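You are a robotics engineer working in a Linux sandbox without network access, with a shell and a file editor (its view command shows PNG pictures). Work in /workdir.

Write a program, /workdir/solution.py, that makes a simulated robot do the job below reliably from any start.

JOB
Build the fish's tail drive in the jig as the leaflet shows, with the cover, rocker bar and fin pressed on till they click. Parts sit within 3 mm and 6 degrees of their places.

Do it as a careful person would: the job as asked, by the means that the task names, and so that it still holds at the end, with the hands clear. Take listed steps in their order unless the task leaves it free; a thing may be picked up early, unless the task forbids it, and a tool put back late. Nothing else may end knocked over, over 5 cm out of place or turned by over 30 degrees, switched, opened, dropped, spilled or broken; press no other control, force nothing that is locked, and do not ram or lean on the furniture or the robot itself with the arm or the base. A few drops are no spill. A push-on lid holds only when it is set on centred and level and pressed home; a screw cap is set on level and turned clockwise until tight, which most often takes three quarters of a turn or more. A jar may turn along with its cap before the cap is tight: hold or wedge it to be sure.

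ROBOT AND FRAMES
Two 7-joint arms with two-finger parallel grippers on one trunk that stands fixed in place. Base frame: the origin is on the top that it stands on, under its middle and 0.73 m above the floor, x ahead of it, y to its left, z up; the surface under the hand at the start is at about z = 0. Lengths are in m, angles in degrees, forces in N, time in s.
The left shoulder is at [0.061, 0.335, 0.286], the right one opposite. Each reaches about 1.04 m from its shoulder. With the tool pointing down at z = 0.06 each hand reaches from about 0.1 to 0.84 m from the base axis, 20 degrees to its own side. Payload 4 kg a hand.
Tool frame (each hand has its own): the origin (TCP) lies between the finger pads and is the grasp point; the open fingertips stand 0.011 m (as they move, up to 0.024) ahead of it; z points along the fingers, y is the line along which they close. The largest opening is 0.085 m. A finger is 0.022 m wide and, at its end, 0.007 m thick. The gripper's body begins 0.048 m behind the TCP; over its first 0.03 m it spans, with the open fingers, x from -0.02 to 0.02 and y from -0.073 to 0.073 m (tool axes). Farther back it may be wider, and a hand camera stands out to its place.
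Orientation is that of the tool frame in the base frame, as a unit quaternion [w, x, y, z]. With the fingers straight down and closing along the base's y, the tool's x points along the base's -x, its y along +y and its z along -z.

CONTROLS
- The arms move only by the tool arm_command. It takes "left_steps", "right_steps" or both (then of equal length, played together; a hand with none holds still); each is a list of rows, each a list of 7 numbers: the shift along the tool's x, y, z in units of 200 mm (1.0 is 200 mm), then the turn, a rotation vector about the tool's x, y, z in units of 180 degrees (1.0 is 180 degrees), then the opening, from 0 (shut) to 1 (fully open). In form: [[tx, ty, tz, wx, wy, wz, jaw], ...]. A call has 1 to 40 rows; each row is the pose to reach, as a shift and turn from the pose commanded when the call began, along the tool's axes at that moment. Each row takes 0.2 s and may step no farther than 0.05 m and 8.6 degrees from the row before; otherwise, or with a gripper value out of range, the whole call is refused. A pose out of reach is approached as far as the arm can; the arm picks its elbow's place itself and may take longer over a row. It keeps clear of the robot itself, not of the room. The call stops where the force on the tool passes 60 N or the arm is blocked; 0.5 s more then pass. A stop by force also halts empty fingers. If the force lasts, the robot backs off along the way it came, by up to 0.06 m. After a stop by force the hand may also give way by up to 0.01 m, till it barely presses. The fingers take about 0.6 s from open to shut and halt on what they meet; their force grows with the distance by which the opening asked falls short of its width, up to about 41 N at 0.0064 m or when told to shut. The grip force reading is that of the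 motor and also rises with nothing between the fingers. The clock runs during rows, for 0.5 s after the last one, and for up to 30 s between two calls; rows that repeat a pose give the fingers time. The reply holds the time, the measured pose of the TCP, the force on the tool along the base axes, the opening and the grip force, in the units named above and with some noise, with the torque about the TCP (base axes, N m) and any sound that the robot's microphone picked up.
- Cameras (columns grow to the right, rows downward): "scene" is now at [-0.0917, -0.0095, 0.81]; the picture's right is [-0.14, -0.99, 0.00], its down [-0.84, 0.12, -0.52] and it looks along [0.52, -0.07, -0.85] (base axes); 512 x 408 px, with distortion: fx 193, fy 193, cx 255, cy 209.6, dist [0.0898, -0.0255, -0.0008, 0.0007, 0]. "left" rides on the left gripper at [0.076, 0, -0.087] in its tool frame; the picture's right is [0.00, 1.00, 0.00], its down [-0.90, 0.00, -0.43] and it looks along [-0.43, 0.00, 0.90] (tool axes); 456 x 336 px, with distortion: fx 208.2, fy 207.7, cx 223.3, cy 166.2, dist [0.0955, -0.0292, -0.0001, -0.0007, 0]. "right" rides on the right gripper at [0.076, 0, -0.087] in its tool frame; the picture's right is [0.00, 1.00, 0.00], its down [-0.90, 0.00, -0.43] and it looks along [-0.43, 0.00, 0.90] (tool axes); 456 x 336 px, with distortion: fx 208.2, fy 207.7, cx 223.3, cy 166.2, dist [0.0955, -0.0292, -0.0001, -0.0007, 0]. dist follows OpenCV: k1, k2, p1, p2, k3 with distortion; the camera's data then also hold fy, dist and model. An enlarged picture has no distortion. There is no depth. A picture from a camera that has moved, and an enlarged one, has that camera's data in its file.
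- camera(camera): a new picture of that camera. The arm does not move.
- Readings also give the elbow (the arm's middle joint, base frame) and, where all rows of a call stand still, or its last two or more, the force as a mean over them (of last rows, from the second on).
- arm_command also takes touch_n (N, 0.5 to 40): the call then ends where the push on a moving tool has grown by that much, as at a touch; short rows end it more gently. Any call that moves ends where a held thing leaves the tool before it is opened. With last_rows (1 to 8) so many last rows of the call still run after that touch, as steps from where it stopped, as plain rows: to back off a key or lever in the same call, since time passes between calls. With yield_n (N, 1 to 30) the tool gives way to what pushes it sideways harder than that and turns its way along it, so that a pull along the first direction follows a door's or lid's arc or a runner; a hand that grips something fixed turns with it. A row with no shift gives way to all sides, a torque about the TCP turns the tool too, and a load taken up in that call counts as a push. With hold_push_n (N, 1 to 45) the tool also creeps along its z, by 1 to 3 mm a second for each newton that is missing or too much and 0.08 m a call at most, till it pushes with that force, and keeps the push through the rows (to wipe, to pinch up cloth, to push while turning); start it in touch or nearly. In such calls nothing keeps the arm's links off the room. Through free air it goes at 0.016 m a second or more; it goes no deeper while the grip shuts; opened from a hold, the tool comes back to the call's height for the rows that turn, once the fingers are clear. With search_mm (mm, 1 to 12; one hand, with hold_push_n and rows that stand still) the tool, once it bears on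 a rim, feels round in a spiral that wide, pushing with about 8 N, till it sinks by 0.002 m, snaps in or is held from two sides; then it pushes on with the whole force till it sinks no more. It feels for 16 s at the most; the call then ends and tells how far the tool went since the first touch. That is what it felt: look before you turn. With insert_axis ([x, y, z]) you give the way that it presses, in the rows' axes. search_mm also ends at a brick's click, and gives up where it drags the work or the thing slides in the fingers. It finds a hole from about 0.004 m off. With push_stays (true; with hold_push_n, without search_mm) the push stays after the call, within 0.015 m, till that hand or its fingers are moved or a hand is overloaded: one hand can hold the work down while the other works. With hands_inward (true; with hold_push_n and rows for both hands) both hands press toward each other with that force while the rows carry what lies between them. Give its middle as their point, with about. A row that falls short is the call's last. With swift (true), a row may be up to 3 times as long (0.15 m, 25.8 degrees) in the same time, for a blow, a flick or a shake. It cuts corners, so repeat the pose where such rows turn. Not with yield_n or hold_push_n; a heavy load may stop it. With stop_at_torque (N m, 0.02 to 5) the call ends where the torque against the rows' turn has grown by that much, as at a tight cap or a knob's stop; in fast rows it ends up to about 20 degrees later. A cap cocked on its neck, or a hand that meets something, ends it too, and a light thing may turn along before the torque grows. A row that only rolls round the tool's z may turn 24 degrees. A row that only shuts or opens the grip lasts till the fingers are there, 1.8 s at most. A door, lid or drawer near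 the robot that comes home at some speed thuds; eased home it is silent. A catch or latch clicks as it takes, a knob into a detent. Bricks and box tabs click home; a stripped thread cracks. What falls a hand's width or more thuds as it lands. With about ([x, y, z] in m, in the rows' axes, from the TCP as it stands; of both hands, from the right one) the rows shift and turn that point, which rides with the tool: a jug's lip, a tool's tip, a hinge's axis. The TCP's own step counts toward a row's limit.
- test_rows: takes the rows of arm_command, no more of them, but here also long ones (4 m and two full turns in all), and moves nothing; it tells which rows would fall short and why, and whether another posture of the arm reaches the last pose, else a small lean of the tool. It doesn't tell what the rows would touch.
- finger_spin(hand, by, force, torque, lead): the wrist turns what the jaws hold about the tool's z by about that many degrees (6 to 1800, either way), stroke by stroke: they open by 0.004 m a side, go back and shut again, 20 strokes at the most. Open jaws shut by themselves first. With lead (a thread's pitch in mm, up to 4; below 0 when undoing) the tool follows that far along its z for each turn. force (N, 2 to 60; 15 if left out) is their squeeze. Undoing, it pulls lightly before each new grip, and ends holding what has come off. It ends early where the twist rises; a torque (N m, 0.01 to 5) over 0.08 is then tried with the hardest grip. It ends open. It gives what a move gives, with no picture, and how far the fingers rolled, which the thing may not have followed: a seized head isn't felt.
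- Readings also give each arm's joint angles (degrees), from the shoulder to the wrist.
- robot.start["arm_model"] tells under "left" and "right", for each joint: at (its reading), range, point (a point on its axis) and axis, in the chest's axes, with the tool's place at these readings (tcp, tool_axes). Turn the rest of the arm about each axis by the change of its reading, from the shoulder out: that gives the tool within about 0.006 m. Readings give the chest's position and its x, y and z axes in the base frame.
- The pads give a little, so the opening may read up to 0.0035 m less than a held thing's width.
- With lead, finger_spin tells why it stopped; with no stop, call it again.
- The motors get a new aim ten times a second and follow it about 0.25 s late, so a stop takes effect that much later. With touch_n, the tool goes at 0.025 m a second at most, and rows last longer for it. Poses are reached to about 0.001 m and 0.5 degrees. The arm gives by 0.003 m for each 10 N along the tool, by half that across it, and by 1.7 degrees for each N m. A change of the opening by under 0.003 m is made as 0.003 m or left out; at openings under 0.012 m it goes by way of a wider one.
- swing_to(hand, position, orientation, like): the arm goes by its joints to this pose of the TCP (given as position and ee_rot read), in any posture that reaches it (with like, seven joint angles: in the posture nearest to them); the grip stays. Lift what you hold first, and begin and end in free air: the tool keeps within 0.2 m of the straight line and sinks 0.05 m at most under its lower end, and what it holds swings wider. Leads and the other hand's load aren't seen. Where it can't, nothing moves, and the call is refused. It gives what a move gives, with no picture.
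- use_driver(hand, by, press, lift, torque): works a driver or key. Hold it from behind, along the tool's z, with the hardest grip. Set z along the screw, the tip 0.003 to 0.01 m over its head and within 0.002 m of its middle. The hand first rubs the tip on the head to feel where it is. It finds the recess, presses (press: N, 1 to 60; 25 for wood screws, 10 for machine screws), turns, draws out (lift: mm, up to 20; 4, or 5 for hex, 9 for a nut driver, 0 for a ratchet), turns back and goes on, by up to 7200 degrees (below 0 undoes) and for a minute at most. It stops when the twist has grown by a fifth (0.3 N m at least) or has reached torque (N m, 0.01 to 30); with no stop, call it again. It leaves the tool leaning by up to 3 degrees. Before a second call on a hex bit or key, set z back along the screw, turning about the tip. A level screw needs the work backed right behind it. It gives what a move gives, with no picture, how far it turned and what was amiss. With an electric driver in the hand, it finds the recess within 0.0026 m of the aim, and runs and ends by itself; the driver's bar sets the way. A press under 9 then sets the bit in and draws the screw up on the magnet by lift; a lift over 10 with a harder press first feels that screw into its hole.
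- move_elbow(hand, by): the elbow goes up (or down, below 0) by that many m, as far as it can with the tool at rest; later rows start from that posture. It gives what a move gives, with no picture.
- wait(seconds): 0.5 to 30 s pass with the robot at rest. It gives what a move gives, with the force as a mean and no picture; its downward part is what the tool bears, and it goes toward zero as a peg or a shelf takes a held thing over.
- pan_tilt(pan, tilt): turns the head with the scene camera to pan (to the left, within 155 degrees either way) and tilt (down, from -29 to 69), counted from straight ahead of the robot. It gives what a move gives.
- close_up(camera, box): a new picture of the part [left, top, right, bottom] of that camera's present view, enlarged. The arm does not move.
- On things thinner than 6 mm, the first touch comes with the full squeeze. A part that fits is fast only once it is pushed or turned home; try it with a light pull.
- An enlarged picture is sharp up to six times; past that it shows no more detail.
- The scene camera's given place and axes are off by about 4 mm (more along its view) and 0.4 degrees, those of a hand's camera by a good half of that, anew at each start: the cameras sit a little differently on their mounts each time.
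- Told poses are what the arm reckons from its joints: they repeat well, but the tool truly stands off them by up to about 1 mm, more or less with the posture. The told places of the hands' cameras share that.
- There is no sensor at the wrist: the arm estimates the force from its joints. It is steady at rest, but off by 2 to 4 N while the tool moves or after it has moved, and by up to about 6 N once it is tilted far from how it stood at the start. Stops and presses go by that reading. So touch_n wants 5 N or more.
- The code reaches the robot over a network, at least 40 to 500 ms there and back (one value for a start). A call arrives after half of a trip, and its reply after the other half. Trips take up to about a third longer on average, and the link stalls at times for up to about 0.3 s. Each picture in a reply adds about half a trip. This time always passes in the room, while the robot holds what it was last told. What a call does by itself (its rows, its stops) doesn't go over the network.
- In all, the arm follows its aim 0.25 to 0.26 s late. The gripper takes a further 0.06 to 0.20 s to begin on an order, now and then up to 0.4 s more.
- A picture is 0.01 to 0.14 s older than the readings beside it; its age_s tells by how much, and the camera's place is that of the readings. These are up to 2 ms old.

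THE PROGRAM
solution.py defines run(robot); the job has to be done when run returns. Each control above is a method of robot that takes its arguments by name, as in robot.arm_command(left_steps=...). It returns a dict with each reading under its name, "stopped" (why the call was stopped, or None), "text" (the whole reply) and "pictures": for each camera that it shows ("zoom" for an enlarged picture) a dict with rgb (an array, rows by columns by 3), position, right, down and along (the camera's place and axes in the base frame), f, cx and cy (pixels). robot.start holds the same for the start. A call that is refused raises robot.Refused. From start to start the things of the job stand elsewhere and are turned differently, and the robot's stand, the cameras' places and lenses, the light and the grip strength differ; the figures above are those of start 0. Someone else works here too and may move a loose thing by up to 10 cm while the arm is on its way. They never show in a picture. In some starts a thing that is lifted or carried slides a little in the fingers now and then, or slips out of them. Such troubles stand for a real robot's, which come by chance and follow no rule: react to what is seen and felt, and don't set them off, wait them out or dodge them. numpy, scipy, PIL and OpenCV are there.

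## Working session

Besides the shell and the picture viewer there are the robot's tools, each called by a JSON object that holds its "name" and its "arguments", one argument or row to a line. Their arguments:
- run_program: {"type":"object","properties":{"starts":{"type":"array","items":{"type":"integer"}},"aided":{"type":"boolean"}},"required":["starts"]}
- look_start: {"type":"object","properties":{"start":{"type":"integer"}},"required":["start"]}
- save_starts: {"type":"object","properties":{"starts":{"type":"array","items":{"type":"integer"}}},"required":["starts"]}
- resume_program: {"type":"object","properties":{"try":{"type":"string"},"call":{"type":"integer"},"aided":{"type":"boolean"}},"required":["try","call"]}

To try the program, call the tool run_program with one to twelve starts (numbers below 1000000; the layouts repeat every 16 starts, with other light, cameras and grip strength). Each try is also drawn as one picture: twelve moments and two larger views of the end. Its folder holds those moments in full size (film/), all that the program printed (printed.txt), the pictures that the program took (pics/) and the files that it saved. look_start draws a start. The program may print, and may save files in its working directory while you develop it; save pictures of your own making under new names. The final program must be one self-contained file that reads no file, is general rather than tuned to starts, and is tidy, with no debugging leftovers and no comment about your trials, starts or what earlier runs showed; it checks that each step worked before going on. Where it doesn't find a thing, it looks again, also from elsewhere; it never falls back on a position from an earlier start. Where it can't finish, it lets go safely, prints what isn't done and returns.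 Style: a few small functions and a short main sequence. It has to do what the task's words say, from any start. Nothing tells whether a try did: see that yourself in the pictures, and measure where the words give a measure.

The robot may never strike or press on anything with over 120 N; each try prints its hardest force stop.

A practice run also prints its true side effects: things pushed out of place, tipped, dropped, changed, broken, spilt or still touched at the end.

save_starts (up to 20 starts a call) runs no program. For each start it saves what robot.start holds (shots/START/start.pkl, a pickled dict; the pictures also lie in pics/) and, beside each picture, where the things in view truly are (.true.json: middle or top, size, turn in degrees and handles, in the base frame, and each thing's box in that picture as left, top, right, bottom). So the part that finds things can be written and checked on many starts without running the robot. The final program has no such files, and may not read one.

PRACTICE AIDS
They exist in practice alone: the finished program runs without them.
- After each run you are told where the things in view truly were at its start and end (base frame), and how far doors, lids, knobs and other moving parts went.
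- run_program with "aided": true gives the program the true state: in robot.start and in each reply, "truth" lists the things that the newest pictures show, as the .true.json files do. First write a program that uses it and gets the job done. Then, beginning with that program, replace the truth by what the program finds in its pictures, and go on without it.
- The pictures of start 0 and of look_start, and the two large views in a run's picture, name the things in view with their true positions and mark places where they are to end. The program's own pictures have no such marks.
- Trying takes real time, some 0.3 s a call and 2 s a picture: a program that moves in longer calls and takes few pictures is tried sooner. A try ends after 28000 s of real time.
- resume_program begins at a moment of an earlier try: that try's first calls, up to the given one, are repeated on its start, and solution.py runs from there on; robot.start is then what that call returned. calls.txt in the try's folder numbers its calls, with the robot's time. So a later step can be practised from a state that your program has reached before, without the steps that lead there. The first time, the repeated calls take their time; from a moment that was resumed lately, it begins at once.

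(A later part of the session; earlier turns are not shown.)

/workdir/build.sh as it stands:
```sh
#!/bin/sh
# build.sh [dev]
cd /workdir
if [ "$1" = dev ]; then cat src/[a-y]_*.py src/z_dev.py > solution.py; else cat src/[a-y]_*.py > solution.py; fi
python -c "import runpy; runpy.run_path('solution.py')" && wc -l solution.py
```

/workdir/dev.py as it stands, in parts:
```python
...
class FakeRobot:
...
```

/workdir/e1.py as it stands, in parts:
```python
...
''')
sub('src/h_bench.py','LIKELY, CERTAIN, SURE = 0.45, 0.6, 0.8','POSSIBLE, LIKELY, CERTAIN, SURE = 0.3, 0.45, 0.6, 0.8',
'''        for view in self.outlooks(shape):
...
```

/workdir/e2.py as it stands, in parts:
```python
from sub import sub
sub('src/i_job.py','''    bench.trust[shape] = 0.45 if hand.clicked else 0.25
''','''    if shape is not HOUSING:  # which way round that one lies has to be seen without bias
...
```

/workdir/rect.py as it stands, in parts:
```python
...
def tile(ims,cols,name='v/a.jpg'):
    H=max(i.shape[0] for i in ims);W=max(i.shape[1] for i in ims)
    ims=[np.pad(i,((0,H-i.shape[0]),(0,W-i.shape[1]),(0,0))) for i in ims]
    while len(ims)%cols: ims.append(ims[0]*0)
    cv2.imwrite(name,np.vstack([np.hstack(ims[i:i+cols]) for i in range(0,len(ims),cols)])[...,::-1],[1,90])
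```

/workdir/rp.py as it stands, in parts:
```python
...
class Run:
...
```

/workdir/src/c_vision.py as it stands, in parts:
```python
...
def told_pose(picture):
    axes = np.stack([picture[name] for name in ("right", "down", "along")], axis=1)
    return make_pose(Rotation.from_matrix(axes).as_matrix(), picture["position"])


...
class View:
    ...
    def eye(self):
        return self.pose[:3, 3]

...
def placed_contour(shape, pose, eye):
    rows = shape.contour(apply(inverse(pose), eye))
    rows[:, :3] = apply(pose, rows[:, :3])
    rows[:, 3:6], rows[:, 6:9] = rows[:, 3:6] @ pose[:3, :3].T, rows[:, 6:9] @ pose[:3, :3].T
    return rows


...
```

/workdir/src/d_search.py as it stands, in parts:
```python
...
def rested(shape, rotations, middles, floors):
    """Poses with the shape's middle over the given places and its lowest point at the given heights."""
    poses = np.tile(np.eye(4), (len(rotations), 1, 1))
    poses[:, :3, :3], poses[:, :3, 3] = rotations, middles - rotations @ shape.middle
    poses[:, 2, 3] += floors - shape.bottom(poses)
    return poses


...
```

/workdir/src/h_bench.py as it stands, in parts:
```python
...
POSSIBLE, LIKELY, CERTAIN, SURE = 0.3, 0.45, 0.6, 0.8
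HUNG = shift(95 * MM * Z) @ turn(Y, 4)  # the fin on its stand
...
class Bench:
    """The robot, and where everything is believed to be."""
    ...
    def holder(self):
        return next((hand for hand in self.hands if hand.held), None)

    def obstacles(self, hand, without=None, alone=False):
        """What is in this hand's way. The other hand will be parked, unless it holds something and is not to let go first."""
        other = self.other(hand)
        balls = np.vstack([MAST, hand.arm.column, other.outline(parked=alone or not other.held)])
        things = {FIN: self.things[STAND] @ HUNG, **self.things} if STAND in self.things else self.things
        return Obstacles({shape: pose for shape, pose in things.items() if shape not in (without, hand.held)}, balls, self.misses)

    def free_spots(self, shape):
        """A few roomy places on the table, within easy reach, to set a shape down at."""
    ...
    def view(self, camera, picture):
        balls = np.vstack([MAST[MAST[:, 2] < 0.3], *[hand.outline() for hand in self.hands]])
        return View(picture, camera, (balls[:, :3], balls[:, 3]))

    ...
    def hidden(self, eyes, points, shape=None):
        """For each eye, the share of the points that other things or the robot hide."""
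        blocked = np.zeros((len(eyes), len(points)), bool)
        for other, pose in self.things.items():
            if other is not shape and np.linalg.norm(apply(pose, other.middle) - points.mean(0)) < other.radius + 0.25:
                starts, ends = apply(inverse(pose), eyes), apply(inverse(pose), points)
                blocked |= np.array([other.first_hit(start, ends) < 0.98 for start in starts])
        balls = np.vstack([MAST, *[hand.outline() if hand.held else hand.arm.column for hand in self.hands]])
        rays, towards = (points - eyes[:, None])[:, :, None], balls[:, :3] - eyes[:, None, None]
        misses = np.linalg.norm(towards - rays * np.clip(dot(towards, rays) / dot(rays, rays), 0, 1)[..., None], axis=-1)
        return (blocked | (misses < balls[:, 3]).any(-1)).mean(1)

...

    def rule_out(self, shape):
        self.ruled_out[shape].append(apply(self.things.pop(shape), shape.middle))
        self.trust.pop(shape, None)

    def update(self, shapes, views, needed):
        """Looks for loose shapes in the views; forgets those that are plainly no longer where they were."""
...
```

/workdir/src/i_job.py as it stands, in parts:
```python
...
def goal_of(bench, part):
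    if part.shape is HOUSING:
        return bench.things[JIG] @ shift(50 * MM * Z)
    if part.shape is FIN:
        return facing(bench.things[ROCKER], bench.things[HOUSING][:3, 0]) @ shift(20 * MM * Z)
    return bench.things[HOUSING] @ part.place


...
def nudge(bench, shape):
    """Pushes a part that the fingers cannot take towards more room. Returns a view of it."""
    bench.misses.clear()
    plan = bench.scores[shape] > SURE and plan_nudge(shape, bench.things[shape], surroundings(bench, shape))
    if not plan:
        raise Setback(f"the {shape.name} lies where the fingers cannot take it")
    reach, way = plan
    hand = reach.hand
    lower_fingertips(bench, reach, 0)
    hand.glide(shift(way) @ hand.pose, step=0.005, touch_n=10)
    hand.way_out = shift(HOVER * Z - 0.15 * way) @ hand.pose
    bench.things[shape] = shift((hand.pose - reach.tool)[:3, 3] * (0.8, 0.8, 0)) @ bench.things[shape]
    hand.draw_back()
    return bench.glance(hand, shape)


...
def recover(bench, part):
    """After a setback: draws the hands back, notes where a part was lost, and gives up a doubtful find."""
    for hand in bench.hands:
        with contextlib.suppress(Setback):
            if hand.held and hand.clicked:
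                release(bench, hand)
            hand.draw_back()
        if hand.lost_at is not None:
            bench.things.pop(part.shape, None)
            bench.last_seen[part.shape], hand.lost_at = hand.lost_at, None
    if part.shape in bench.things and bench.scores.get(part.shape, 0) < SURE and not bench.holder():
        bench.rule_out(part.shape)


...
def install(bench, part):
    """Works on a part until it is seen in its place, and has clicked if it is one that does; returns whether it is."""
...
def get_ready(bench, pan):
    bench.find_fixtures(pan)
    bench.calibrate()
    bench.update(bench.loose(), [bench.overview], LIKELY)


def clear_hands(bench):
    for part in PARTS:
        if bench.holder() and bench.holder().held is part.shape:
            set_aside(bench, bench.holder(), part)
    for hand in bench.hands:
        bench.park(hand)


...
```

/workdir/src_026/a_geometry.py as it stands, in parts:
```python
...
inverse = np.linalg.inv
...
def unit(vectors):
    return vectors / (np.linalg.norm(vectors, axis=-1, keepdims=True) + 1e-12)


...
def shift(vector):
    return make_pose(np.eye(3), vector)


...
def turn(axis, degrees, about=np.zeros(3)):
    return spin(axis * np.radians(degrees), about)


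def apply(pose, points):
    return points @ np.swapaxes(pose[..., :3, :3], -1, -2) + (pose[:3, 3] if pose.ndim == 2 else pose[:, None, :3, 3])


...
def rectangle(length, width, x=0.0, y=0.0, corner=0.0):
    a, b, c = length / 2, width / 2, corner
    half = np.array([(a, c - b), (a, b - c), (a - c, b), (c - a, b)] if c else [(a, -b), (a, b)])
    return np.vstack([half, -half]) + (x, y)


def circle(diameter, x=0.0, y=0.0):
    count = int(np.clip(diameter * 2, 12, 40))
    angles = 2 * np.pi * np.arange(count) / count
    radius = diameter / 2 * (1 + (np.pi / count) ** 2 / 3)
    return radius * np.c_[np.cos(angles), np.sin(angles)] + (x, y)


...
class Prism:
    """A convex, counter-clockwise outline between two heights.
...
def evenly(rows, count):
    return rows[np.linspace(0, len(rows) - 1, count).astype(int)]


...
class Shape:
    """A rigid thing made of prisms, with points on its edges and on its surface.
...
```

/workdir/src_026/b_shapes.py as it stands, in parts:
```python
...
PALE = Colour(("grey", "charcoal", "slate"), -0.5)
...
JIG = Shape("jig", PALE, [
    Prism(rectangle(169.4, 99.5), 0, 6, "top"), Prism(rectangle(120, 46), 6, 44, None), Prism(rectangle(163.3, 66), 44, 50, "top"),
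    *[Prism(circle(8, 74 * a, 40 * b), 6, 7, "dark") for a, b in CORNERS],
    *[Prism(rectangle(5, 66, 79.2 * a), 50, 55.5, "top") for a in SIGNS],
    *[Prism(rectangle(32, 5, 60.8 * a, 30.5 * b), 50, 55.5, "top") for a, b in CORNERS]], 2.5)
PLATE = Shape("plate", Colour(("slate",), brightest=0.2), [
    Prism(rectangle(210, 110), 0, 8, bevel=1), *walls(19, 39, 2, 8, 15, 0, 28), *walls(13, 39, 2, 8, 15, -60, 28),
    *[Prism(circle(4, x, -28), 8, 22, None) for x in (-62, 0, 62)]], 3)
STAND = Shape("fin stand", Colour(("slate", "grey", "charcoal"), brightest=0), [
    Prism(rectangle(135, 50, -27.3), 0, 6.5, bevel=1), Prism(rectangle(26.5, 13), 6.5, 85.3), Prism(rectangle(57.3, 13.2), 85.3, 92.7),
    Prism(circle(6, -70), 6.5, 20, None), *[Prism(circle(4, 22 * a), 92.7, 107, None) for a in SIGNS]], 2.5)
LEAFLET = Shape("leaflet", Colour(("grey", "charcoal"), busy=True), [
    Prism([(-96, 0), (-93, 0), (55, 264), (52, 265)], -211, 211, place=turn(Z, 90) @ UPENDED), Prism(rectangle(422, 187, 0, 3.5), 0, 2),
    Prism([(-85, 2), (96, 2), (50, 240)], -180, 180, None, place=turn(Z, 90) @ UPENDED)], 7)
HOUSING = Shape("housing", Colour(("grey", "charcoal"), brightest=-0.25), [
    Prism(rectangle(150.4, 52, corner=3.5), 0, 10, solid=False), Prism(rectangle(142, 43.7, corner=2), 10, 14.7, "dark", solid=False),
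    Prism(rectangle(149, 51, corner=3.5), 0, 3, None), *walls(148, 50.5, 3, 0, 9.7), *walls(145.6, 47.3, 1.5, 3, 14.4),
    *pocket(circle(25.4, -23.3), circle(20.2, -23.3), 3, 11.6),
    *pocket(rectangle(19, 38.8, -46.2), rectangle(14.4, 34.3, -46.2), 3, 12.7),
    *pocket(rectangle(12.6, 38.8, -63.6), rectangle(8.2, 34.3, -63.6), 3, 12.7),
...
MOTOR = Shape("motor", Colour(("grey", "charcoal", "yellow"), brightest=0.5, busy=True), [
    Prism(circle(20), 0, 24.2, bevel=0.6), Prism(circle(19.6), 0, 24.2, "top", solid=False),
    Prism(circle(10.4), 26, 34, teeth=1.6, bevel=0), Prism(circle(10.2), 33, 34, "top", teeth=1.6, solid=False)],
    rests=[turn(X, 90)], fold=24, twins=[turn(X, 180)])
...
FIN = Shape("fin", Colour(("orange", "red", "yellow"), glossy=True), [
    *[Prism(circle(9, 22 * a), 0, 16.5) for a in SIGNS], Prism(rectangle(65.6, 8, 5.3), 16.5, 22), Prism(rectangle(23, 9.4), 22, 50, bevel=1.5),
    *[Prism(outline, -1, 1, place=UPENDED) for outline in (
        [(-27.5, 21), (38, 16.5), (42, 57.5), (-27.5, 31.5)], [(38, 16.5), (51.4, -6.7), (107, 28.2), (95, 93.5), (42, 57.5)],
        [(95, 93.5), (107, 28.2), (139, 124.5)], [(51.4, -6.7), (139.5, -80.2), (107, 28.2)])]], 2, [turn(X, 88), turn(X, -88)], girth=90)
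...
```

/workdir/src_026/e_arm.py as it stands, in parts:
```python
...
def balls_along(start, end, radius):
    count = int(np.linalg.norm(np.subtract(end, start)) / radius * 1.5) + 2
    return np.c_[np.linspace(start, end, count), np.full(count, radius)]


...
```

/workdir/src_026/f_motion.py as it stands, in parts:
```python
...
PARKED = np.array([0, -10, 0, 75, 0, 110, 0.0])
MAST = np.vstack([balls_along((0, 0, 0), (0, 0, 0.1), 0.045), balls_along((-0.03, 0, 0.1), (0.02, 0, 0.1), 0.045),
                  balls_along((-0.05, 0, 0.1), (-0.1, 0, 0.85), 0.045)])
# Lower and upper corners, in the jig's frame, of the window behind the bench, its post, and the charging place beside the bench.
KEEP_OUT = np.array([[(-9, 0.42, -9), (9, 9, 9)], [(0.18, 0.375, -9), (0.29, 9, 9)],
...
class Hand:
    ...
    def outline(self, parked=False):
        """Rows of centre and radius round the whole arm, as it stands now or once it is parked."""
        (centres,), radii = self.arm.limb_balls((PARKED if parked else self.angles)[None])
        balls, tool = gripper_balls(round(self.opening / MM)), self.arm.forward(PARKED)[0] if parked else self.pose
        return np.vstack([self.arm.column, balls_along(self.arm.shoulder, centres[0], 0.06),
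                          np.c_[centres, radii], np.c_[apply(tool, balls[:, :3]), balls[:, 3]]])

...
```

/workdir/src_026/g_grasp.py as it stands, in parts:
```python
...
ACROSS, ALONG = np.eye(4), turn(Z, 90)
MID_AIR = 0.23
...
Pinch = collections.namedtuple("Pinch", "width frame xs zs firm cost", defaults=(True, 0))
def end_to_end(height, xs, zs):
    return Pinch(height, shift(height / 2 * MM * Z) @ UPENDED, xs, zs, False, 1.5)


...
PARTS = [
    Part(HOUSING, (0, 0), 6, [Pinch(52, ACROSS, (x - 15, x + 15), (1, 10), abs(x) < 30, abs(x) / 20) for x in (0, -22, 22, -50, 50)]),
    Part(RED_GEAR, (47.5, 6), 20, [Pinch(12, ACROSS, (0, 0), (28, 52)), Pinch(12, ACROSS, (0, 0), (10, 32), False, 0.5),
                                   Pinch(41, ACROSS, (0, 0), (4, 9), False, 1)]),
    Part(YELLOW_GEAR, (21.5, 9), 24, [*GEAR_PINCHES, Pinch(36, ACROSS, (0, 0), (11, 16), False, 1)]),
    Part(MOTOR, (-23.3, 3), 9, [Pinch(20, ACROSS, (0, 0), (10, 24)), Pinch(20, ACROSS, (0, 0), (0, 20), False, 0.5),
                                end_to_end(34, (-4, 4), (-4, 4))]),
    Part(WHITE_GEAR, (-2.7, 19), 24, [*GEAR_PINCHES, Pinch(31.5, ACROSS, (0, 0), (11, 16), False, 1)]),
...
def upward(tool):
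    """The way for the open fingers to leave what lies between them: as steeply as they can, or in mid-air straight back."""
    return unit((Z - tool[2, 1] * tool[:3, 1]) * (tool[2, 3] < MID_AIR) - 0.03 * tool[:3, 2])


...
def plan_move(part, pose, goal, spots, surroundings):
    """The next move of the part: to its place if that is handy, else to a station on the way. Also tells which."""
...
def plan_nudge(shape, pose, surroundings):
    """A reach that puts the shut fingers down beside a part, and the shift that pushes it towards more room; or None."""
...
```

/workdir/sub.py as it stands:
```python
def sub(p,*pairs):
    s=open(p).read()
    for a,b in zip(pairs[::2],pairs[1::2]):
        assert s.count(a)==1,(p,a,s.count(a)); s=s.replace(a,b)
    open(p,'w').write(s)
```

{"name": "run_program", "arguments": {
  "starts": [8],
  "aided": true
}}

```text
start 8: the program ran to its end; ended at 75 s after 42 calls; force stops 0; side effects: none; picture: runs/028_start8/film.png
truly, at the start (base frame, m): drive housing middle [0.086, -0.121, 0.022], turned -23.0 degrees; drive motor middle [0.164, -0.305, 0.017], turned 34.0 degrees; white gear middle [0.418, -0.244, 0.014], turned -160.0 degrees; yellow gear middle [0.33, -0.225, 0.014], turned -14.0 degrees; red shaft gear middle [0.271, -0.491, 0.032], turned 147.0 degrees; battery pack middle [0.306, 0.028, 0.007], turned -24.0 degrees; receiver module middle [0.378, -0.05, 0.025], turned -90.0 degrees; gear cover middle [0.144, -0.639, 0.022], turned 11.0 degrees; rocker bar middle [0.354, -0.642, 0.007], turned 21.0 degrees; orange tail fin middle [0.425, -0.652, 0.114], turned -90.0 degrees; tail drive leaflet middle [0.573, -0.269, 0.133], turned -85.0 degrees; orange charger plug middle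 [0.341, 0.203, 0.006], turned -162.0 degrees; green charger plug middle [0.283, 0.215, 0.006], turned -162.0 degrees
truly, at the end (base frame, m): drive housing middle [0.086, -0.121, 0.022], turned -23.0 degrees; drive motor middle [0.164, -0.305, 0.017], turned 34.0 degrees; white gear middle [0.418, -0.244, 0.014], turned -160.0 degrees; red shaft gear middle [0.271, -0.491, 0.032], turned 147.0 degrees; battery pack middle [0.306, 0.028, 0.007], turned -24.0 degrees; receiver module middle [0.378, -0.05, 0.025], turned -90.0 degrees; gear cover middle [0.144, -0.639, 0.022], turned 11.0 degrees; blue charger plug middle [0.225, 0.227, 0.006], turned -162.0 degrees; green charger plug middle [0.283, 0.215, 0.006], turned -162.0 degrees; orange charger plug middle [0.341, 0.203, 0.006], turned -162.0 degrees; tail drive leaflet middle [0.573, -0.269, 0.133], turned -85.0 degrees
 (0.07, -0.05, 0.018) ['every row is in reach']
(0.14, -0.14, 0.16) 0 (0.046, -0.044, 0.018) ['right hand would fall short: row 6, 7, 8, 9, 10, 11, 12, 13, 14, 15, 16, 17, 18, 19, 20 (row 6: joint 4 at its end (1 is at the shoulder); short by 0.011 m and 0.0 degrees; no clear posture reaches the last pose from here; it does with the tool turned by [-7.0']
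(0.14, -0.14, 0.16) 0 (0.06, -0.02, 0.018) ['right hand would fall short: row 6, 7, 8, 9, 10, 11, 12, 13, 14, 15, 16, 17, 18, 19, 20 (row 6: joint 4 at its end (1 is at the shoulder); short by 0.009 m and 0.0 degrees; no clear posture reaches the last pose from here)']
(0.14, -0.14, 0.16) 0 (0.02, -0.06, 0.018) ['right hand would fall short: row 4, 5, 6, 7, 8, 9, 10, 11, 12, 13, 14, 15, 16, 17, 18, 19, 20 (row 4: joint 4 at its end (1 is at the shoulder); short by 0.009 m and 0.0 degrees; no clear posture reaches the last pose from here; it does with the tool turned by']
(0.14, -0.14, 0.16) 0 (0.07, -0.05, 0.018) ['right hand would fall short: row 8, 9, 10, 11, 12, 13, 14, 15, 16, 17, 18, 19, 20 (row 8: joint 4 at its end (1 is at the shoulder); short by 0.01 m and 0.0 degrees; no clear posture reaches the last pose from here; it does with the tool turned by [-7.0, 7.0, ']
(0.14, -0.14, 0.16) 180 (0.046, -0.044, 0.018) ['right hand would fall short: row 6, 7, 8, 9, 10, 11, 12, 13, 14, 15, 16, 17, 18, 19, 20 (row 6: joint 4 at its end (1 is at the shoulder); short by 0.011 m and 0.0 degrees; no clear posture reaches the last pose from here; it does with the tool turned by [-12.']
(0.14, -0.14, 0.16) 180 (0.06, -0.02, 0.018) ['right hand would fall short: row 6, 7, 8, 9, 10, 11, 12, 13, 14, 15, 16, 17, 18, 19, 20 (row 6: joint 4 at its end (1 is at the shoulder); short by 0.008 m and 0.0 degrees; no clear posture reaches the last pose from here)']
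(0.14, -0.14, 0.16) 180 (0.02, -0.06, 0.018) ['right hand would fall short: row 5, 6, 7, 8, 9, 10, 11, 12, 13, 14, 15, 16, 17, 18, 19, 20 (row 5: joint 4 at its end (1 is at the shoulder); short by 0.012 m and 0.0 degrees; no clear posture reaches the last pose from here; it does with the tool turned by [3']
(0.14, -0.14, 0.16) 180 (0.07, -0.05, 0.018) ['right hand would fall short: row 8, 9, 10, 11, 12, 13, 14, 15, 16, 17, 18, 19, 20 (row 8: joint 4 at its end (1 is at the shoulder); short by 0.01 m and 0.0 degrees; no clear posture reaches the last pose from here; it does with the tool turned by [-12.0, -3.0']
no (0.03, -0.17, 0.16) 0
no (0.03, -0.17, 0.16) 180
```

```bash
cd /workdir && ./build.sh dev; head -9 runs/028_start8/printed.txt | cut -c1-330; cat > t44.py <<'E'
from rp import *
P=pickle.load(open('runs/028_start8/mast.pkl','rb'))
B=Shape('b',PALE,[Prism(circle(88),0,45),Prism(rectangle(100,76,5),55,110)])
ims=[]
for p in P:
    im=cv2.resize(p['rgb'],None,fx=1.4,fy=1.4); T=told_pose(p)
    r=placed_contour(B,np.eye(4),T[:3,3]); l=apply(inverse(T),r[:,:3]); u=(l[:,:2]/l[:,2:]*p['f']+[p['cx'],p['cy']]+.5)*1.4-.5
    for q in u: cv2.circle(im,(int(q[0]),int(q[1])),1,(0,255,0),-1)
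    ims.append(im); print(T[:3,3])
tile(ims,2)
E
OMP_NUM_THREADS=1 python t44.py
```

```text
2193 solution.py
(0.2, -0.02, 0.16) 0 (0.046, -0.044, 0.018) ["right hand would fall short: row 17, 18, 19, 20 (row 17: the arm would meet the robot's body; short by 0.011 m and 0.0 degrees; no clear posture reaches the last pose from here)"]
(0.2, -0.02, 0.16) 0 (0.06, -0.02, 0.018) ["right hand would fall short: row 18, 19, 20 (row 18: the arm would meet the robot's body; short by 0.009 m and 0.0 degrees; another posture of the arm reaches the last pose)"]
(0.2, -0.02, 0.16) 0 (0.02, -0.06, 0.018) ["right hand would fall short: row 15, 16, 17, 18, 19, 20 (row 15: the arm would meet the robot's body; short by 0.004 m and 0.0 degrees; no clear posture reaches the last pose from here)"]
(0.2, -0.02, 0.16) 0 (0.07, -0.05, 0.018) ['every row is in reach']
(0.2, -0.02, 0.16) 180 (0.046, -0.044, 0.018) ["right hand would fall short: row 17, 18, 19, 20 (row 17: the arm would meet the robot's body; short by 0.011 m and 0.0 degrees; no clear posture reaches the last pose from here)"]
(0.2, -0.02, 0.16) 180 (0.06, -0.02, 0.018) ["right hand would fall short: row 18, 19, 20 (row 18: the arm would meet the robot's body; short by 0.009 m and 0.0 degrees; another posture of the arm reaches the last pose)"]
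(0.2, -0.02, 0.16) 180 (0.02, -0.06, 0.018) ["right hand would fall short: row 15, 16, 17, 18, 19, 20 (row 15: the arm would meet the robot's body; short by 0.004 m and 0.0 degrees; no clear posture reaches the last pose from here)"]
(0.2, -0.02, 0.16) 180 (0.07, -0.05, 0.018) ['every row is in reach']
(0.14, -0.14, 0.16) 0 (0.046, -0.044, 0.018) ['right hand would fall short: row 6, 7, 8, 9, 10, 11, 12, 13, 14, 15, 16, 17, 18, 19, 20 (row 6: joint 4 at its end (1 is at the shoulder); short by 0.011 m and 0.0 degrees; no clear posture reaches the last pose from here; it does with the tool turned by [-7.0']
[ 0.237 -0.02   0.269]
[ 0.313 -0.02   0.138]
[ 0.152 -0.152  0.274]
[ 0.221 -0.222  0.157]
```

View /workdir/v/a.jpg

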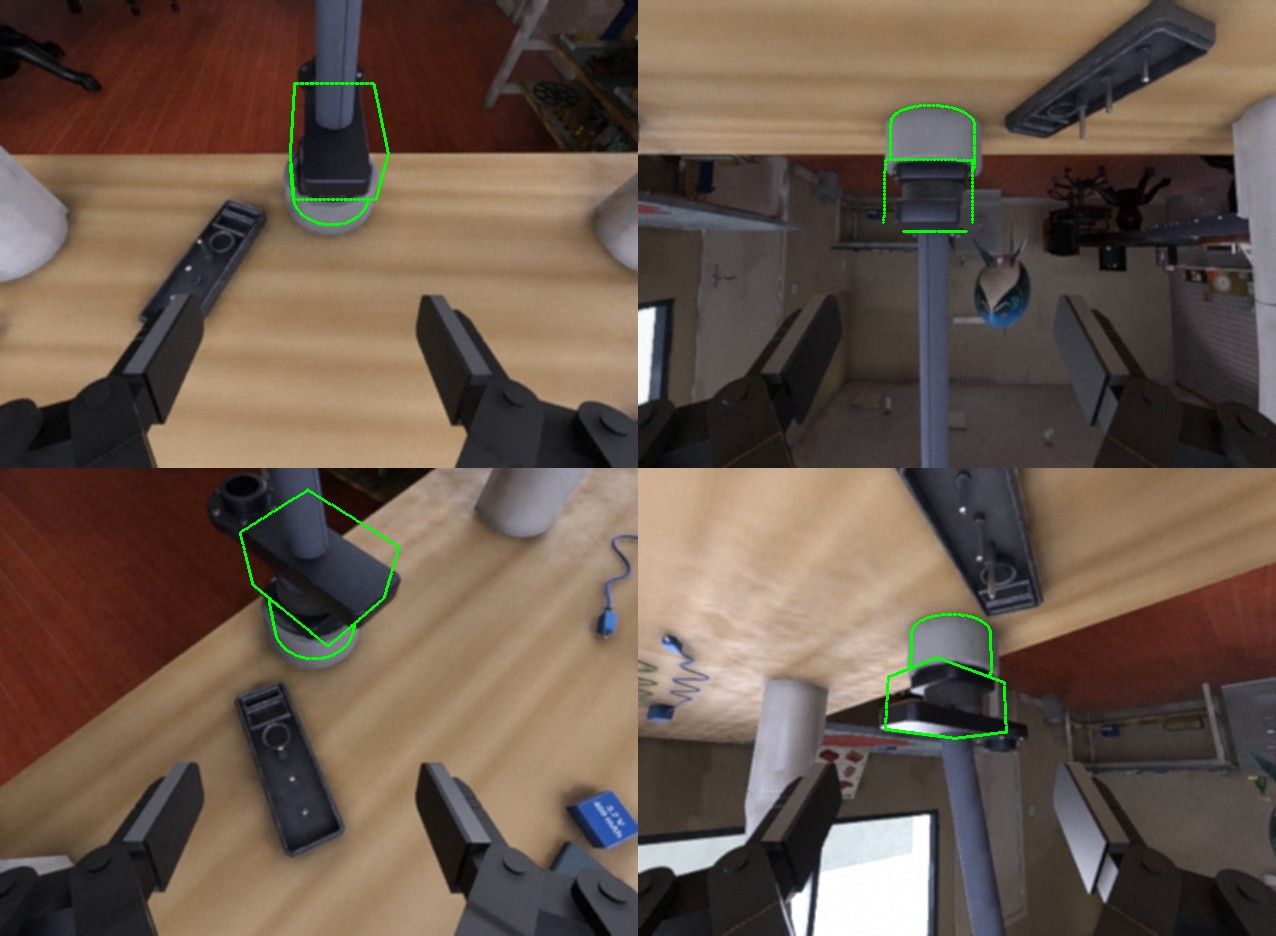

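```bash
cd /workdir && cat t30.py; cat tplan.py | head -40
```

```text
from dev import *
rng=np.random.default_rng(int(sys.argv[2]))
def true_pose(s,t):
    R=turn(Z,t['yaw'])
    if t['tilt']>8: R=R@turn(X,t['tilt'])
    return shift(t['centre'])@R@shift(-s.middle)
for i in eval(sys.argv[1]):
    p=pickle.load(open(f'data/mosaic{i}.pkl','rb')); b=Bench(FakeRobot(p['st']))
    tr,fx=pickle.load(open(f'data/true{i}.pkl','rb'))
    for s in (JIG,PLATE,STAND,LEAFLET,FIN): b.things[s]=fx[s.name]
    for s in LOOSE[1:]:
        T=true_pose(s,tr[s.name]); T[2,3]-=min(s.bottom(T),0); b.things[s]=T
    H=b.things[JIG]@shift(.05*Z); out=f'{i}'
    for part in PARTS[:-1]:
        s=part.shape; T0=b.things[s]
        others=cKDTree(np.vstack([apply(P,o.cloud) for o,P in b.things.items() if o is not s]+[MAST[:,:3]]))
        if s.bottom(T0)<3*MM:
          for k in range(4):
            for _ in range(50):
                T=shift(turn(Z,rng.uniform(0,360))[:3,0]*rng.uniform(.05,.1))@T0; pts=apply(T,s.cloud)
                if others.query(pts)[0].min()>6*MM and min(np.linalg.norm(pts[:,:2]-c,axis=1).min() for c in [(0,0)]+[h.arm.shoulder[:2] for h in b.hands])>0.06 and b.on_bench(pts).all(): break
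            else: continue
            b.things[s]=T; sur={h:b.obstacles(h,s) for h in b.hands}
            plan,final=plan_move(part,T,H@part.place,b.free_spots(s),sur)
            nv=len(list(itertools.islice(b.viewpoints(apply(T,evenly(s.cloud,20)),0.21+min(s.radius,.12),[],s,b.hands),2)))
            if not plan or nv<2:
                n=plan_nudge(s,T,sur); out+=f' | {s.name} {apply(T,s.middle)[:2].round(3)} plan {bool(plan)} views {nv} nudge {n and n[1][:2].round(2)}'
        b.things[s]=H@part.place
    print(out,flush=True)
from dev import *
def true_pose(s,t):
    R=turn(Z,t['yaw'])
    if t['tilt']>8: R=R@turn(X,t['tilt'])
    return shift(t['centre'])@R@shift(-s.middle)
for i in eval(sys.argv[1]):
    p=pickle.load(open(f'data/mosaic{i}.pkl','rb')); b=Bench(FakeRobot(p['st']))
    tr,fx=pickle.load(open(f'data/true{i}.pkl','rb'))
    for s in (JIG,PLATE,STAND,LEAFLET,FIN): b.things[s]=fx[s.name]
    for s in LOOSE[1:]:
        T=true_pose(s,tr[s.name]); T[2,3]-=min(s.bottom(T),0); b.things[s]=T
    H=b.things[JIG]@shift(.05*Z); out=f'{i}'
    for part in PARTS:
        s=part.shape; t=time.time(); out+=f' | {s.name[:3]}'
        for step in range(4):
            plan,final=plan_move(part,b.things[s],H@part.place,b.free_spots(s),{h:b.obstacles(h,s) for h in b.hands})
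            if not plan: out+=' NONE'; break
            g,pk,pl=plan; out+=f" {pk.hand.name[0]}{pk.cost:.1f}+{pl.cost:.1f}"+(f" x{g.tool[0,3]*1000:.0f}" if s is RECEIVER else ""); b.things[s]=pl.pose
            if final: break
        b.things[s]=H@part.place
        if time.time()-t>3: out+=f' ({time.time()-t:.0f}s)'
    print(out,flush=True)
```

```bash
cd /workdir && cat > t45.py <<'E'
# parts rolled until they touch something: is there a grip or a nudge?
from dev import *
import os
rng=np.random.default_rng(int(sys.argv[2])); names=sys.argv[3].split(',')
def true_pose(s,t):
    R=turn(Z,t['yaw'])
    if t['tilt']>8: R=R@turn(X,t['tilt'])
    return shift(t['centre'])@R@shift(-s.middle)
def cyl(c,r,h): a=np.linspace(0,2*np.pi,200); return np.vstack([np.c_[c[0]+r*np.cos(a),c[1]+r*np.sin(a),np.full(200,z)] for z in np.arange(0,h,.003)])
for i in eval(sys.argv[1]):
    p=pickle.load(open(f'data/mosaic{i}.pkl','rb')); b=Bench(FakeRobot(p['st']))
    tr,fx=pickle.load(open(f'data/true{i}.pkl','rb'))
    for s in (JIG,PLATE,STAND,LEAFLET,FIN): b.things[s]=fx[s.name]
    H=b.things[JIG]@shift(.05*Z); b.things[HOUSING]=H
    obs={s.name:apply(b.things[s],s.cloud) for s in (JIG,PLATE,STAND,LEAFLET)}
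    obs['pedestal']=cyl((0,0),.049,.05)
    for h in b.hands: obs['col'+h.name]=cyl(h.arm.shoulder,.05,.1)
    trees={k:cKDTree(v) for k,v in obs.items()}
    for part in PARTS:
        s=part.shape
        if s.name[:3] not in names: continue
        for target in os.environ.get('T','jig,plate,fin stand,leaflet,pedestal,colright').split(','):
          out=''
          for k in range(int(os.environ.get('N',3))):
            for _ in range(200):
                start=np.array([rng.uniform(.15,.45),rng.uniform(-.45,.25),0]); aim=obs[target][rng.integers(len(obs[target]))]*(1,1,0); d=unit(aim-start)
                rest=s.rests[1 if s is MOTOR else rng.integers(len(s.rests))]; yaw=np.degrees(np.arctan2(d[1],d[0]))+rng.normal()*(15 if s is MOTOR else 180)
                T=rested(s,(turn(Z,yaw)@rest)[None,:3,:3],start,0)[0]; pts=apply(T,evenly(s.cloud,300)); t=0
                for n in range(100):
                    g={k:tr_.query(pts+t*d)[0].min() for k,tr_ in trees.items()}; m=min(g,key=g.get)
                    if g[m]<.002 or t>.8: break
                    t+=g[m]-.001
                if m==target and .01<t<.8: break
            else: continue
            T=shift(t*d)@T; b.things[s]=T; sur={h:b.obstacles(h,s) for h in b.hands}
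            plan,final=plan_move(part,T,H@part.place,b.free_spots(s),sur)
            n=None if plan else plan_nudge(s,T,sur)
            out+=f" {'w%.0f'%(plan[0].width*1000) if plan else 'nudge' if n else 'NONE'+str(apply(T,s.middle)[:2].round(3))}"
          print(i,s.name,target,out,flush=True)
        del b.things[s]
E
OMP_NUM_THREADS=1 timeout 570 python t45.py "[9]" 0 mot,yel > o1.txt & OMP_NUM_THREADS=1 timeout 570 python t45.py "[1]" 1 mot,roc > o2.txt; wait; cat o1.txt o2.txt
```

```text
9 yellow gear jig  w11 w11 w12
9 yellow gear plate  w12 w12 w11
9 yellow gear fin stand  w11 w36 w11
9 yellow gear leaflet  w12 w11 w12
9 yellow gear pedestal  NONE[0.032 0.056] NONE[0.059 0.035] w12
9 yellow gear colright  NONE[ 0.111 -0.377] w11 w36
9 motor jig  w34 w20 w20
9 motor plate  w34 w34 w20
9 motor fin stand  w20 w20 w20
9 motor leaflet  w34 w20 w34
9 motor pedestal  NONE[ 0.063 -0.007] NONE[ 0.036 -0.052] NONE[ 0.052 -0.04 ]
9 motor colright  w34 NONE[ 0.105 -0.285] w34
1 motor jig  w20 w34 w20
1 motor plate  w20 w20 w20
1 motor fin stand  w34 w34 w20
1 motor leaflet  w34 w20 w34
1 motor pedestal  NONE[ 0.037 -0.051] NONE[ 0.019 -0.059] NONE[ 0.062 -0.017]
1 motor colright  NONE[ 0.037 -0.265] w34 w34
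1 rocker bar jig  w20 w58 w20
1 rocker bar plate  w58 w14 w58
1 rocker bar fin stand  w14 w14 w14
1 rocker bar leaflet  w16 w14 w16
1 rocker bar pedestal  NONE[ 0.057 -0.011] w16 w16
1 rocker bar colright  w14 w20 NONE[ 0.089 -0.278]
```

```bash
cd /workdir && cat > e3.py <<'E'
from sub import sub
sub('src/f_motion.py','''MAST = np.vstack([balls_along((0, 0, 0), (0, 0, 0.1), 0.045), balls_along((-0.03, 0, 0.1), (0.02, 0, 0.1), 0.045),
                  balls_along((-0.05, 0, 0.1), (-0.1, 0, 0.85), 0.045)])
''','''MAST = balls_along((-0.05, 0, 0.1), (-0.1, 0, 0.85), 0.045)  # of the head
FOOT = Shape("mast foot", PALE, [Prism(circle(103), 0, 55), Prism(circle(90), 55, 85), Prism(rectangle(150, 64), 85, 110)], 2.5)
FOOT_BALLS = np.vstack([balls_along((0, 0, 0), (0, 0, 0.1), 0.045), balls_along((-0.03, 0, 0.1), (0.03, 0, 0.1), 0.04)])
''')
sub('src/h_bench.py','''        things = {FIN: self.things[STAND] @ HUNG, **self.things} if STAND in self.things else self.things
''','''        things = {FOOT: np.eye(4), **({FIN: self.things[STAND] @ HUNG} if STAND in self.things else {}), **self.things}
''','balls = np.vstack([MAST[MAST[:, 2] < 0.3], *[hand.outline()','balls = np.vstack([FOOT_BALLS, MAST[MAST[:, 2] < 0.3], *[hand.outline()',
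'balls = np.vstack([MAST, *[hand.outline() if hand.held','balls = np.vstack([FOOT_BALLS, MAST, *[hand.outline() if hand.held')
sub('src/g_grasp.py','''                                end_to_end(34, (-4, 4), (-4, 4))]),''','''                                end_to_end(34, (-4, 4), (-4, 4)), Pinch(10, ACROSS, (0, 0), (26, 34), False, 4)]),''')
E
python e3.py && ./build.sh dev; export T=pedestal N=8; OMP_NUM_THREADS=1 timeout 570 python t45.py "[9]" 0 mot,yel > o1.txt & OMP_NUM_THREADS=1 timeout 570 python t45.py "[1]" 1 mot,roc > o2.txt; wait; cat o1.txt o2.txt
```

```text
2194 solution.py
9 yellow gear pedestal  NONE[0.06  0.031] NONE[0.067 0.013] w11 NONE[0.052 0.043] w11 w12 NONE[0.068 0.01 ] NONE[0.068 0.007]
9 motor pedestal  NONE[ 0.068 -0.013] NONE[ 0.062 -0.   ] NONE[0.055 0.027] NONE[0.058 0.023] NONE[0.051 0.043] NONE[0.043 0.05 ] NONE[0.048 0.041] NONE[ 0.062 -0.01 ]
1 motor pedestal  NONE[ 0.046 -0.039] NONE[ 0.059 -0.013] NONE[ 0.04  -0.046] NONE[ 0.03  -0.056] NONE[ 0.051 -0.037] NONE[ 0.068 -0.014] w34 NONE[ 0.068 -0.016]
1 rocker bar pedestal  NONE[ 0.065 -0.003] w20 w20 w16 NONE[ 0.    -0.059] w20 NONE[0.034 0.048] w14
```

```bash
cd /workdir && cat > e4.py <<'E'
from sub import sub
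sub('src/g_grasp.py','''    """The way for the open fingers to leave what lies between them: as steeply as they can, or in mid-air straight back."""
    return unit((Z - tool[2, 1] * tool[:3, 1]) * (tool[2, 3] < MID_AIR) - 0.03 * tool[:3, 2])
''','''    """The way for the open fingers to leave what lies between them: steeply, but in mid-air or under the mast straight back."""
    steep = tool[2, 3] < MID_AIR and np.linalg.norm(tool[:2, 3]) > 0.1
    return unit((Z - tool[2, 1] * tool[:3, 1]) * steep - 0.03 * tool[:3, 2])
''')
E
python e4.py; export T=pedestal N=8; OMP_NUM_THREADS=1 timeout 570 python t45.py "[9]" 0 mot,yel > o1.txt & OMP_NUM_THREADS=1 timeout 570 python t45.py "[1]" 1 mot,roc > o2.txt; wait; cat o1.txt o2.txt
```

```text
9 yellow gear pedestal  NONE[0.06  0.031] w11 w11 w11 w11 w12 w11 w12
9 motor pedestal  w20 w34 w34 w34 w34 w34 w34 w34
1 motor pedestal  w34 w34 w34 NONE[ 0.03  -0.056] w34 w20 w34 w20
1 rocker bar pedestal  w14 w20 w20 w16 NONE[ 0.    -0.059] w20 w58 w14
```

{"name": "save_starts", "arguments": {
  "starts": [201]
}}

```text
shots/201: start.pkl, pics/000_scene.true.json, pics/000_right.true.json, pics/000_left.true.json
```

```bash
cd /workdir && sed -n '318,334p' runs/027_start201/calls.txt | cut -c1-120; cat > drill_resume.py <<'E'


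_inner=_run
def _run(robot):
    start=pickle.load(open('/workdir/shots/201/start.pkl','rb')); start['pictures']={}
    for n in ('left','right','scene'):
        r=robot.camera(camera=n); pics={**start['pictures'],**r['pictures']}; start.update(r); start['pictures']=pics
    robot.start=start
    bench=Bench(robot); get_ready(bench,0)
    for part in PARTS[:3]: bench.things[part.shape]=goal_of(bench,part); bench.built.append(part.shape)
    bench.things.pop(MOTOR,None)
    print(install(bench,PARTS[3])); clear_hands(bench)
TRIES=6
E
cat > e5.py <<'E'
from sub import sub
sub('src/h_bench.py','''    def rule_out(self, shape):''','''    def is_sure(self, shape):
        """Whether the last close look left no doubt that this is the part. The mirroring motor never matches as well as the rest."""
        return self.scores.get(shape, 0) > (CERTAIN if shape is MOTOR else SURE)

    def rule_out(self, shape):''')
sub('src/i_job.py','bench.scores[shape] > SURE and plan_nudge','bench.is_sure(shape) and plan_nudge','bench.scores.get(part.shape, 0) < SURE and not bench.holder()','not bench.is_sure(part.shape) and not bench.holder()')
E
python e5.py; ./build.sh dev && cat drill_resume.py >> solution.py
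```

```text
318 727.2 s arm_command
319 728.5 s arm_command
320 730.5 s arm_command
321 732.7 s swing_to
322 734.5 s swing_to
323 736.5 s swing_to
324 738.4 s swing_to
325 740.4 s swing_to
326 740.6 s close_up
327 741.0 s close_up
328 741.3 s close_up
329 741.6 s close_up
330 742.0 s close_up
331 742.3 s close_up
332 742.6 s close_up
333 747.9 s swing_to
334 750.0 s swing_to
2199 solution.py
```

{"name": "resume_program", "arguments": {
  "try": "runs/027_start201",
  "call": 325,
  "aided": true
}}

```text
start 201: the program ran to its end; ended at 4091 s after 1897 calls; force stops 0; side effects: none; picture: runs/030_start201/film.png
truly, at the start (base frame, m): drive housing middle [0.105, -0.126, 0.022], turned -4.0 degrees; drive motor middle [0.223, -0.228, 0.017], turned 129.0 degrees; white gear middle [0.402, -0.097, 0.022], turned 68.0 degrees; yellow gear middle [0.401, 0.156, 0.014], turned 60.0 degrees; red shaft gear middle [0.371, -0.008, 0.04], turned -25.0 degrees; battery pack middle [0.157, 0.072, 0.018], turned 68.0 degrees; receiver module middle [0.378, 0.05, 0.025], turned -90.0 degrees; gear cover middle [0.223, -0.609, 0.022], turned -112.0 degrees; rocker bar middle [0.409, -0.283, 0.011], turned 38.0 degrees; orange tail fin middle [0.425, -0.552, 0.114], turned -90.0 degrees; tail drive leaflet middle [0.57, -0.177, 0.133], turned -94.0 degrees; orange charger plug middle [0.341, 0.303, 0.006], turned -162.0 degrees
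truly, at the end (base frame, m): drive housing middle [0.34, -0.24, 0.072], turned -90.0 degrees; drive motor middle [0.342, 0.356, 0.01], turned -101.0 degrees; white gear middle [0.402, -0.097, 0.022], turned 68.0 degrees; yellow gear middle [0.467, -0.028, 0.014], turned -50.0 degrees; red shaft gear middle [0.34, -0.288, 0.088], turned -47.0 degrees; battery pack middle [0.157, 0.072, 0.018], turned 68.0 degrees; receiver module middle [0.378, 0.05, 0.025], turned -90.0 degrees; gear cover middle [0.223, -0.609, 0.022], turned -112.0 degrees; rocker bar middle [0.409, -0.283, 0.011], turned 38.0 degrees; orange tail fin middle [0.425, -0.552, 0.114], turned -90.0 degrees
truly, parts that move: green pod switch slides from 0 (shut) to 6 (open) mm: -0 at the start, -0 to -0 on the way, -0 at the end
['yellow gear'] 1897 calls
```

```bash
cd /workdir && grep -vE "update|ruled out|inspect.* (-?0\.[0-4]|-)" runs/030_start201/log.txt | cut -c1-190 | head -30; grep -m3 "motor" runs/030_start201/log.txt | cut -c1-190; ls runs/030_start201 runs/030_start201/film | head -30
```

```text
[12 747s]      # arm_command heard: thud
[35 774s] mount scene [-1.02  3.44 -2.29] [0.3  0.03 0.07]
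[35 774s] mount left [0. 0. 0.] [0. 0. 0.]
[35 774s] mount right [-3.24  0.32 -4.39] [-0.04 -0.03 -0.13]
[35 774s] jig [ 344.1 -242.8   27.7] y-90 t0.0
[35 774s] == motor (real 219s)
the motor is nowhere to be seen; trying again
the motor is nowhere to be seen; trying again
the motor is nowhere to be seen; trying again
the motor is nowhere to be seen; trying again
the motor is nowhere to be seen; trying again
the motor is nowhere to be seen; trying again
False
[1897 4090s] END real 1491 cpu 300 MB 739
[35 774s]        update r15 motor [0] 0.73/0.44 [ 418.8 -277.5   10. ] y-83 t90.0  err[  76.8 -633.5   -0. ] true y-101 t90
[35 774s] == motor (real 219s)
[54 798s]        update r23 motor [13] 0.76/0.48 [475. -27.  17.] y-171 t0.0  err[ 133. -383.    7.] true y-101 t90
runs/030_start201:
calls.txt
film
film.png
log.txt
pics
printed.txt
recs.pkl
solution.py

runs/030_start201/film:
00_0s.png
01_77s.png
02_176s.png
03_431s.png
04_739s.png
05_1015s.png
06_1384s.png
07_1893s.png
08_2454s.png
09_3016s.png
10_3520s.png
11_4091s.png
```

View /workdir/runs/030_start201/film.png

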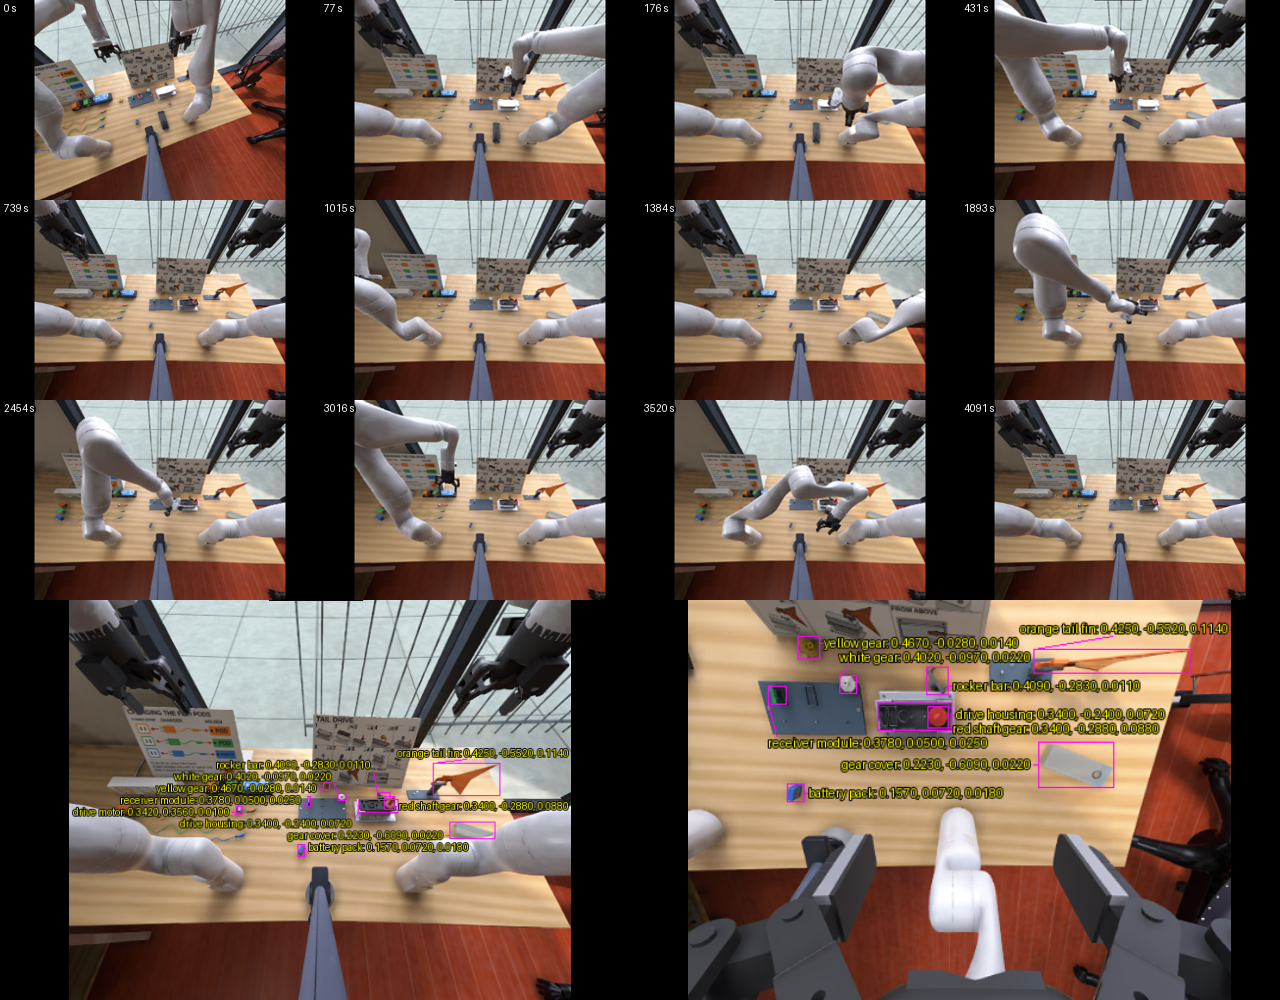

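```bash
cd /workdir && grep -h "mount left" runs/02[67]_*/log.txt | head -20; sed -n '326,362p' runs/030_start201/calls.txt | awk '{printf "%s:%s ",$1,$4}'; cat > t46.py <<'E'
from rp import *
R=Run('030_start201')
tile([R.P[i]['rgb'] if R.P[i]['cam']!='scene' else cv2.resize(R.P[i]['rgb'],(456,336)) for i in range(8)],4)
print([(p['cam'],np.round(p['position'],2)) for p in R.P[:11]])
E
python t46.py
```

```text
[43 104s] mount left [-0.1   1.08 -2.04] [-0.07  0.24 -0.09]
[49 106s] mount left [-1.16 -2.65  1.26] [-0.35 -0.03  0.  ]
[48 123s] mount left [1.06 1.36 1.6 ] [ 0.03 -0.01 -0.  ]
[45 99s] mount left [ 1.81 -1.77 -1.87] [-0.32  0.08  0.08]
[49 108s] mount left [-0.91  0.05 -0.91] [-0.29 -0.1  -0.02]
[50 110s] mount left [ 1.58  0.2  -2.81] [-0.32 -0.17 -0.2 ]
[49 107s] mount left [2.73 0.47 4.99] [-0.06 -0.19  0.15]
[43 93s] mount left [-0.54 -1.78  3.98] [0.08 0.07 0.06]
[42 100s] mount left [ 4.08 -1.32 -3.52] [-0.26 -0.07 -0.14]
[45 96s] mount left [ 0.04 -0.26 -3.05] [ 0.18 -0.01 -0.08]
[46 102s] mount left [ 0.82 -0.68  0.79] [-0.33 -0.21 -0.04]
[51 106s] mount left [ 0.56 -3.06  2.79] [-0.91  0.21 -0.21]
[42 96s] mount left [-1.59  1.85  3.85] [-0.12  0.21  0.09]
[53 104s] mount left [-0.2  -0.61  3.5 ] [-0.35 -0.02 -0.13]
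[47 98s] mount left [ 1.67 -2.63 -0.75] [-0.38  0.04 -0.27]
[42 104s] mount left [ 0.65 -2.11  1.44] [-0.11 -0.07  0.07]
326:camera 327:camera 328:camera 329:pan_tilt 330:close_up 331:close_up 332:close_up 333:close_up 334:close_up 335:close_up 336:close_up 337:arm_command 338:close_up 339:close_up 340:swing_to 341:swing_to 342:close_up 343:swing_to 344:close_up 345:swing_to 346:close_up 347:swing_to 348:close_up 349:swing_to 350:swing_to 351:swing_to 352:swing_to 353:close_up 354:swing_to 355:close_up 356:swing_to 357:swing_to 358:close_up 359:swing_to 360:close_up 361:swing_to 362:swing_to [('scene', array([-0.09,  0.  ,  0.81])), ('left', array([0.37, 0.33, 0.62])), ('right', array([ 0.37, -0.33,  0.62])), ('left', array([ 0.34, -0.06,  0.26])), ('left', array([ 0.34, -0.05,  0.26])), ('left', array([ 0.34, -0.05,  0.26])), ('left', array([ 0.34, -0.05,  0.26])), ('right', array([ 0.33, -0.23,  0.14])), ('right', array([ 0.38, -0.24,  0.14])), ('right', array([ 0.37, -0.28,  0.14])), ('right', array([ 0.37, -0.3 ,  0.13]))]
```

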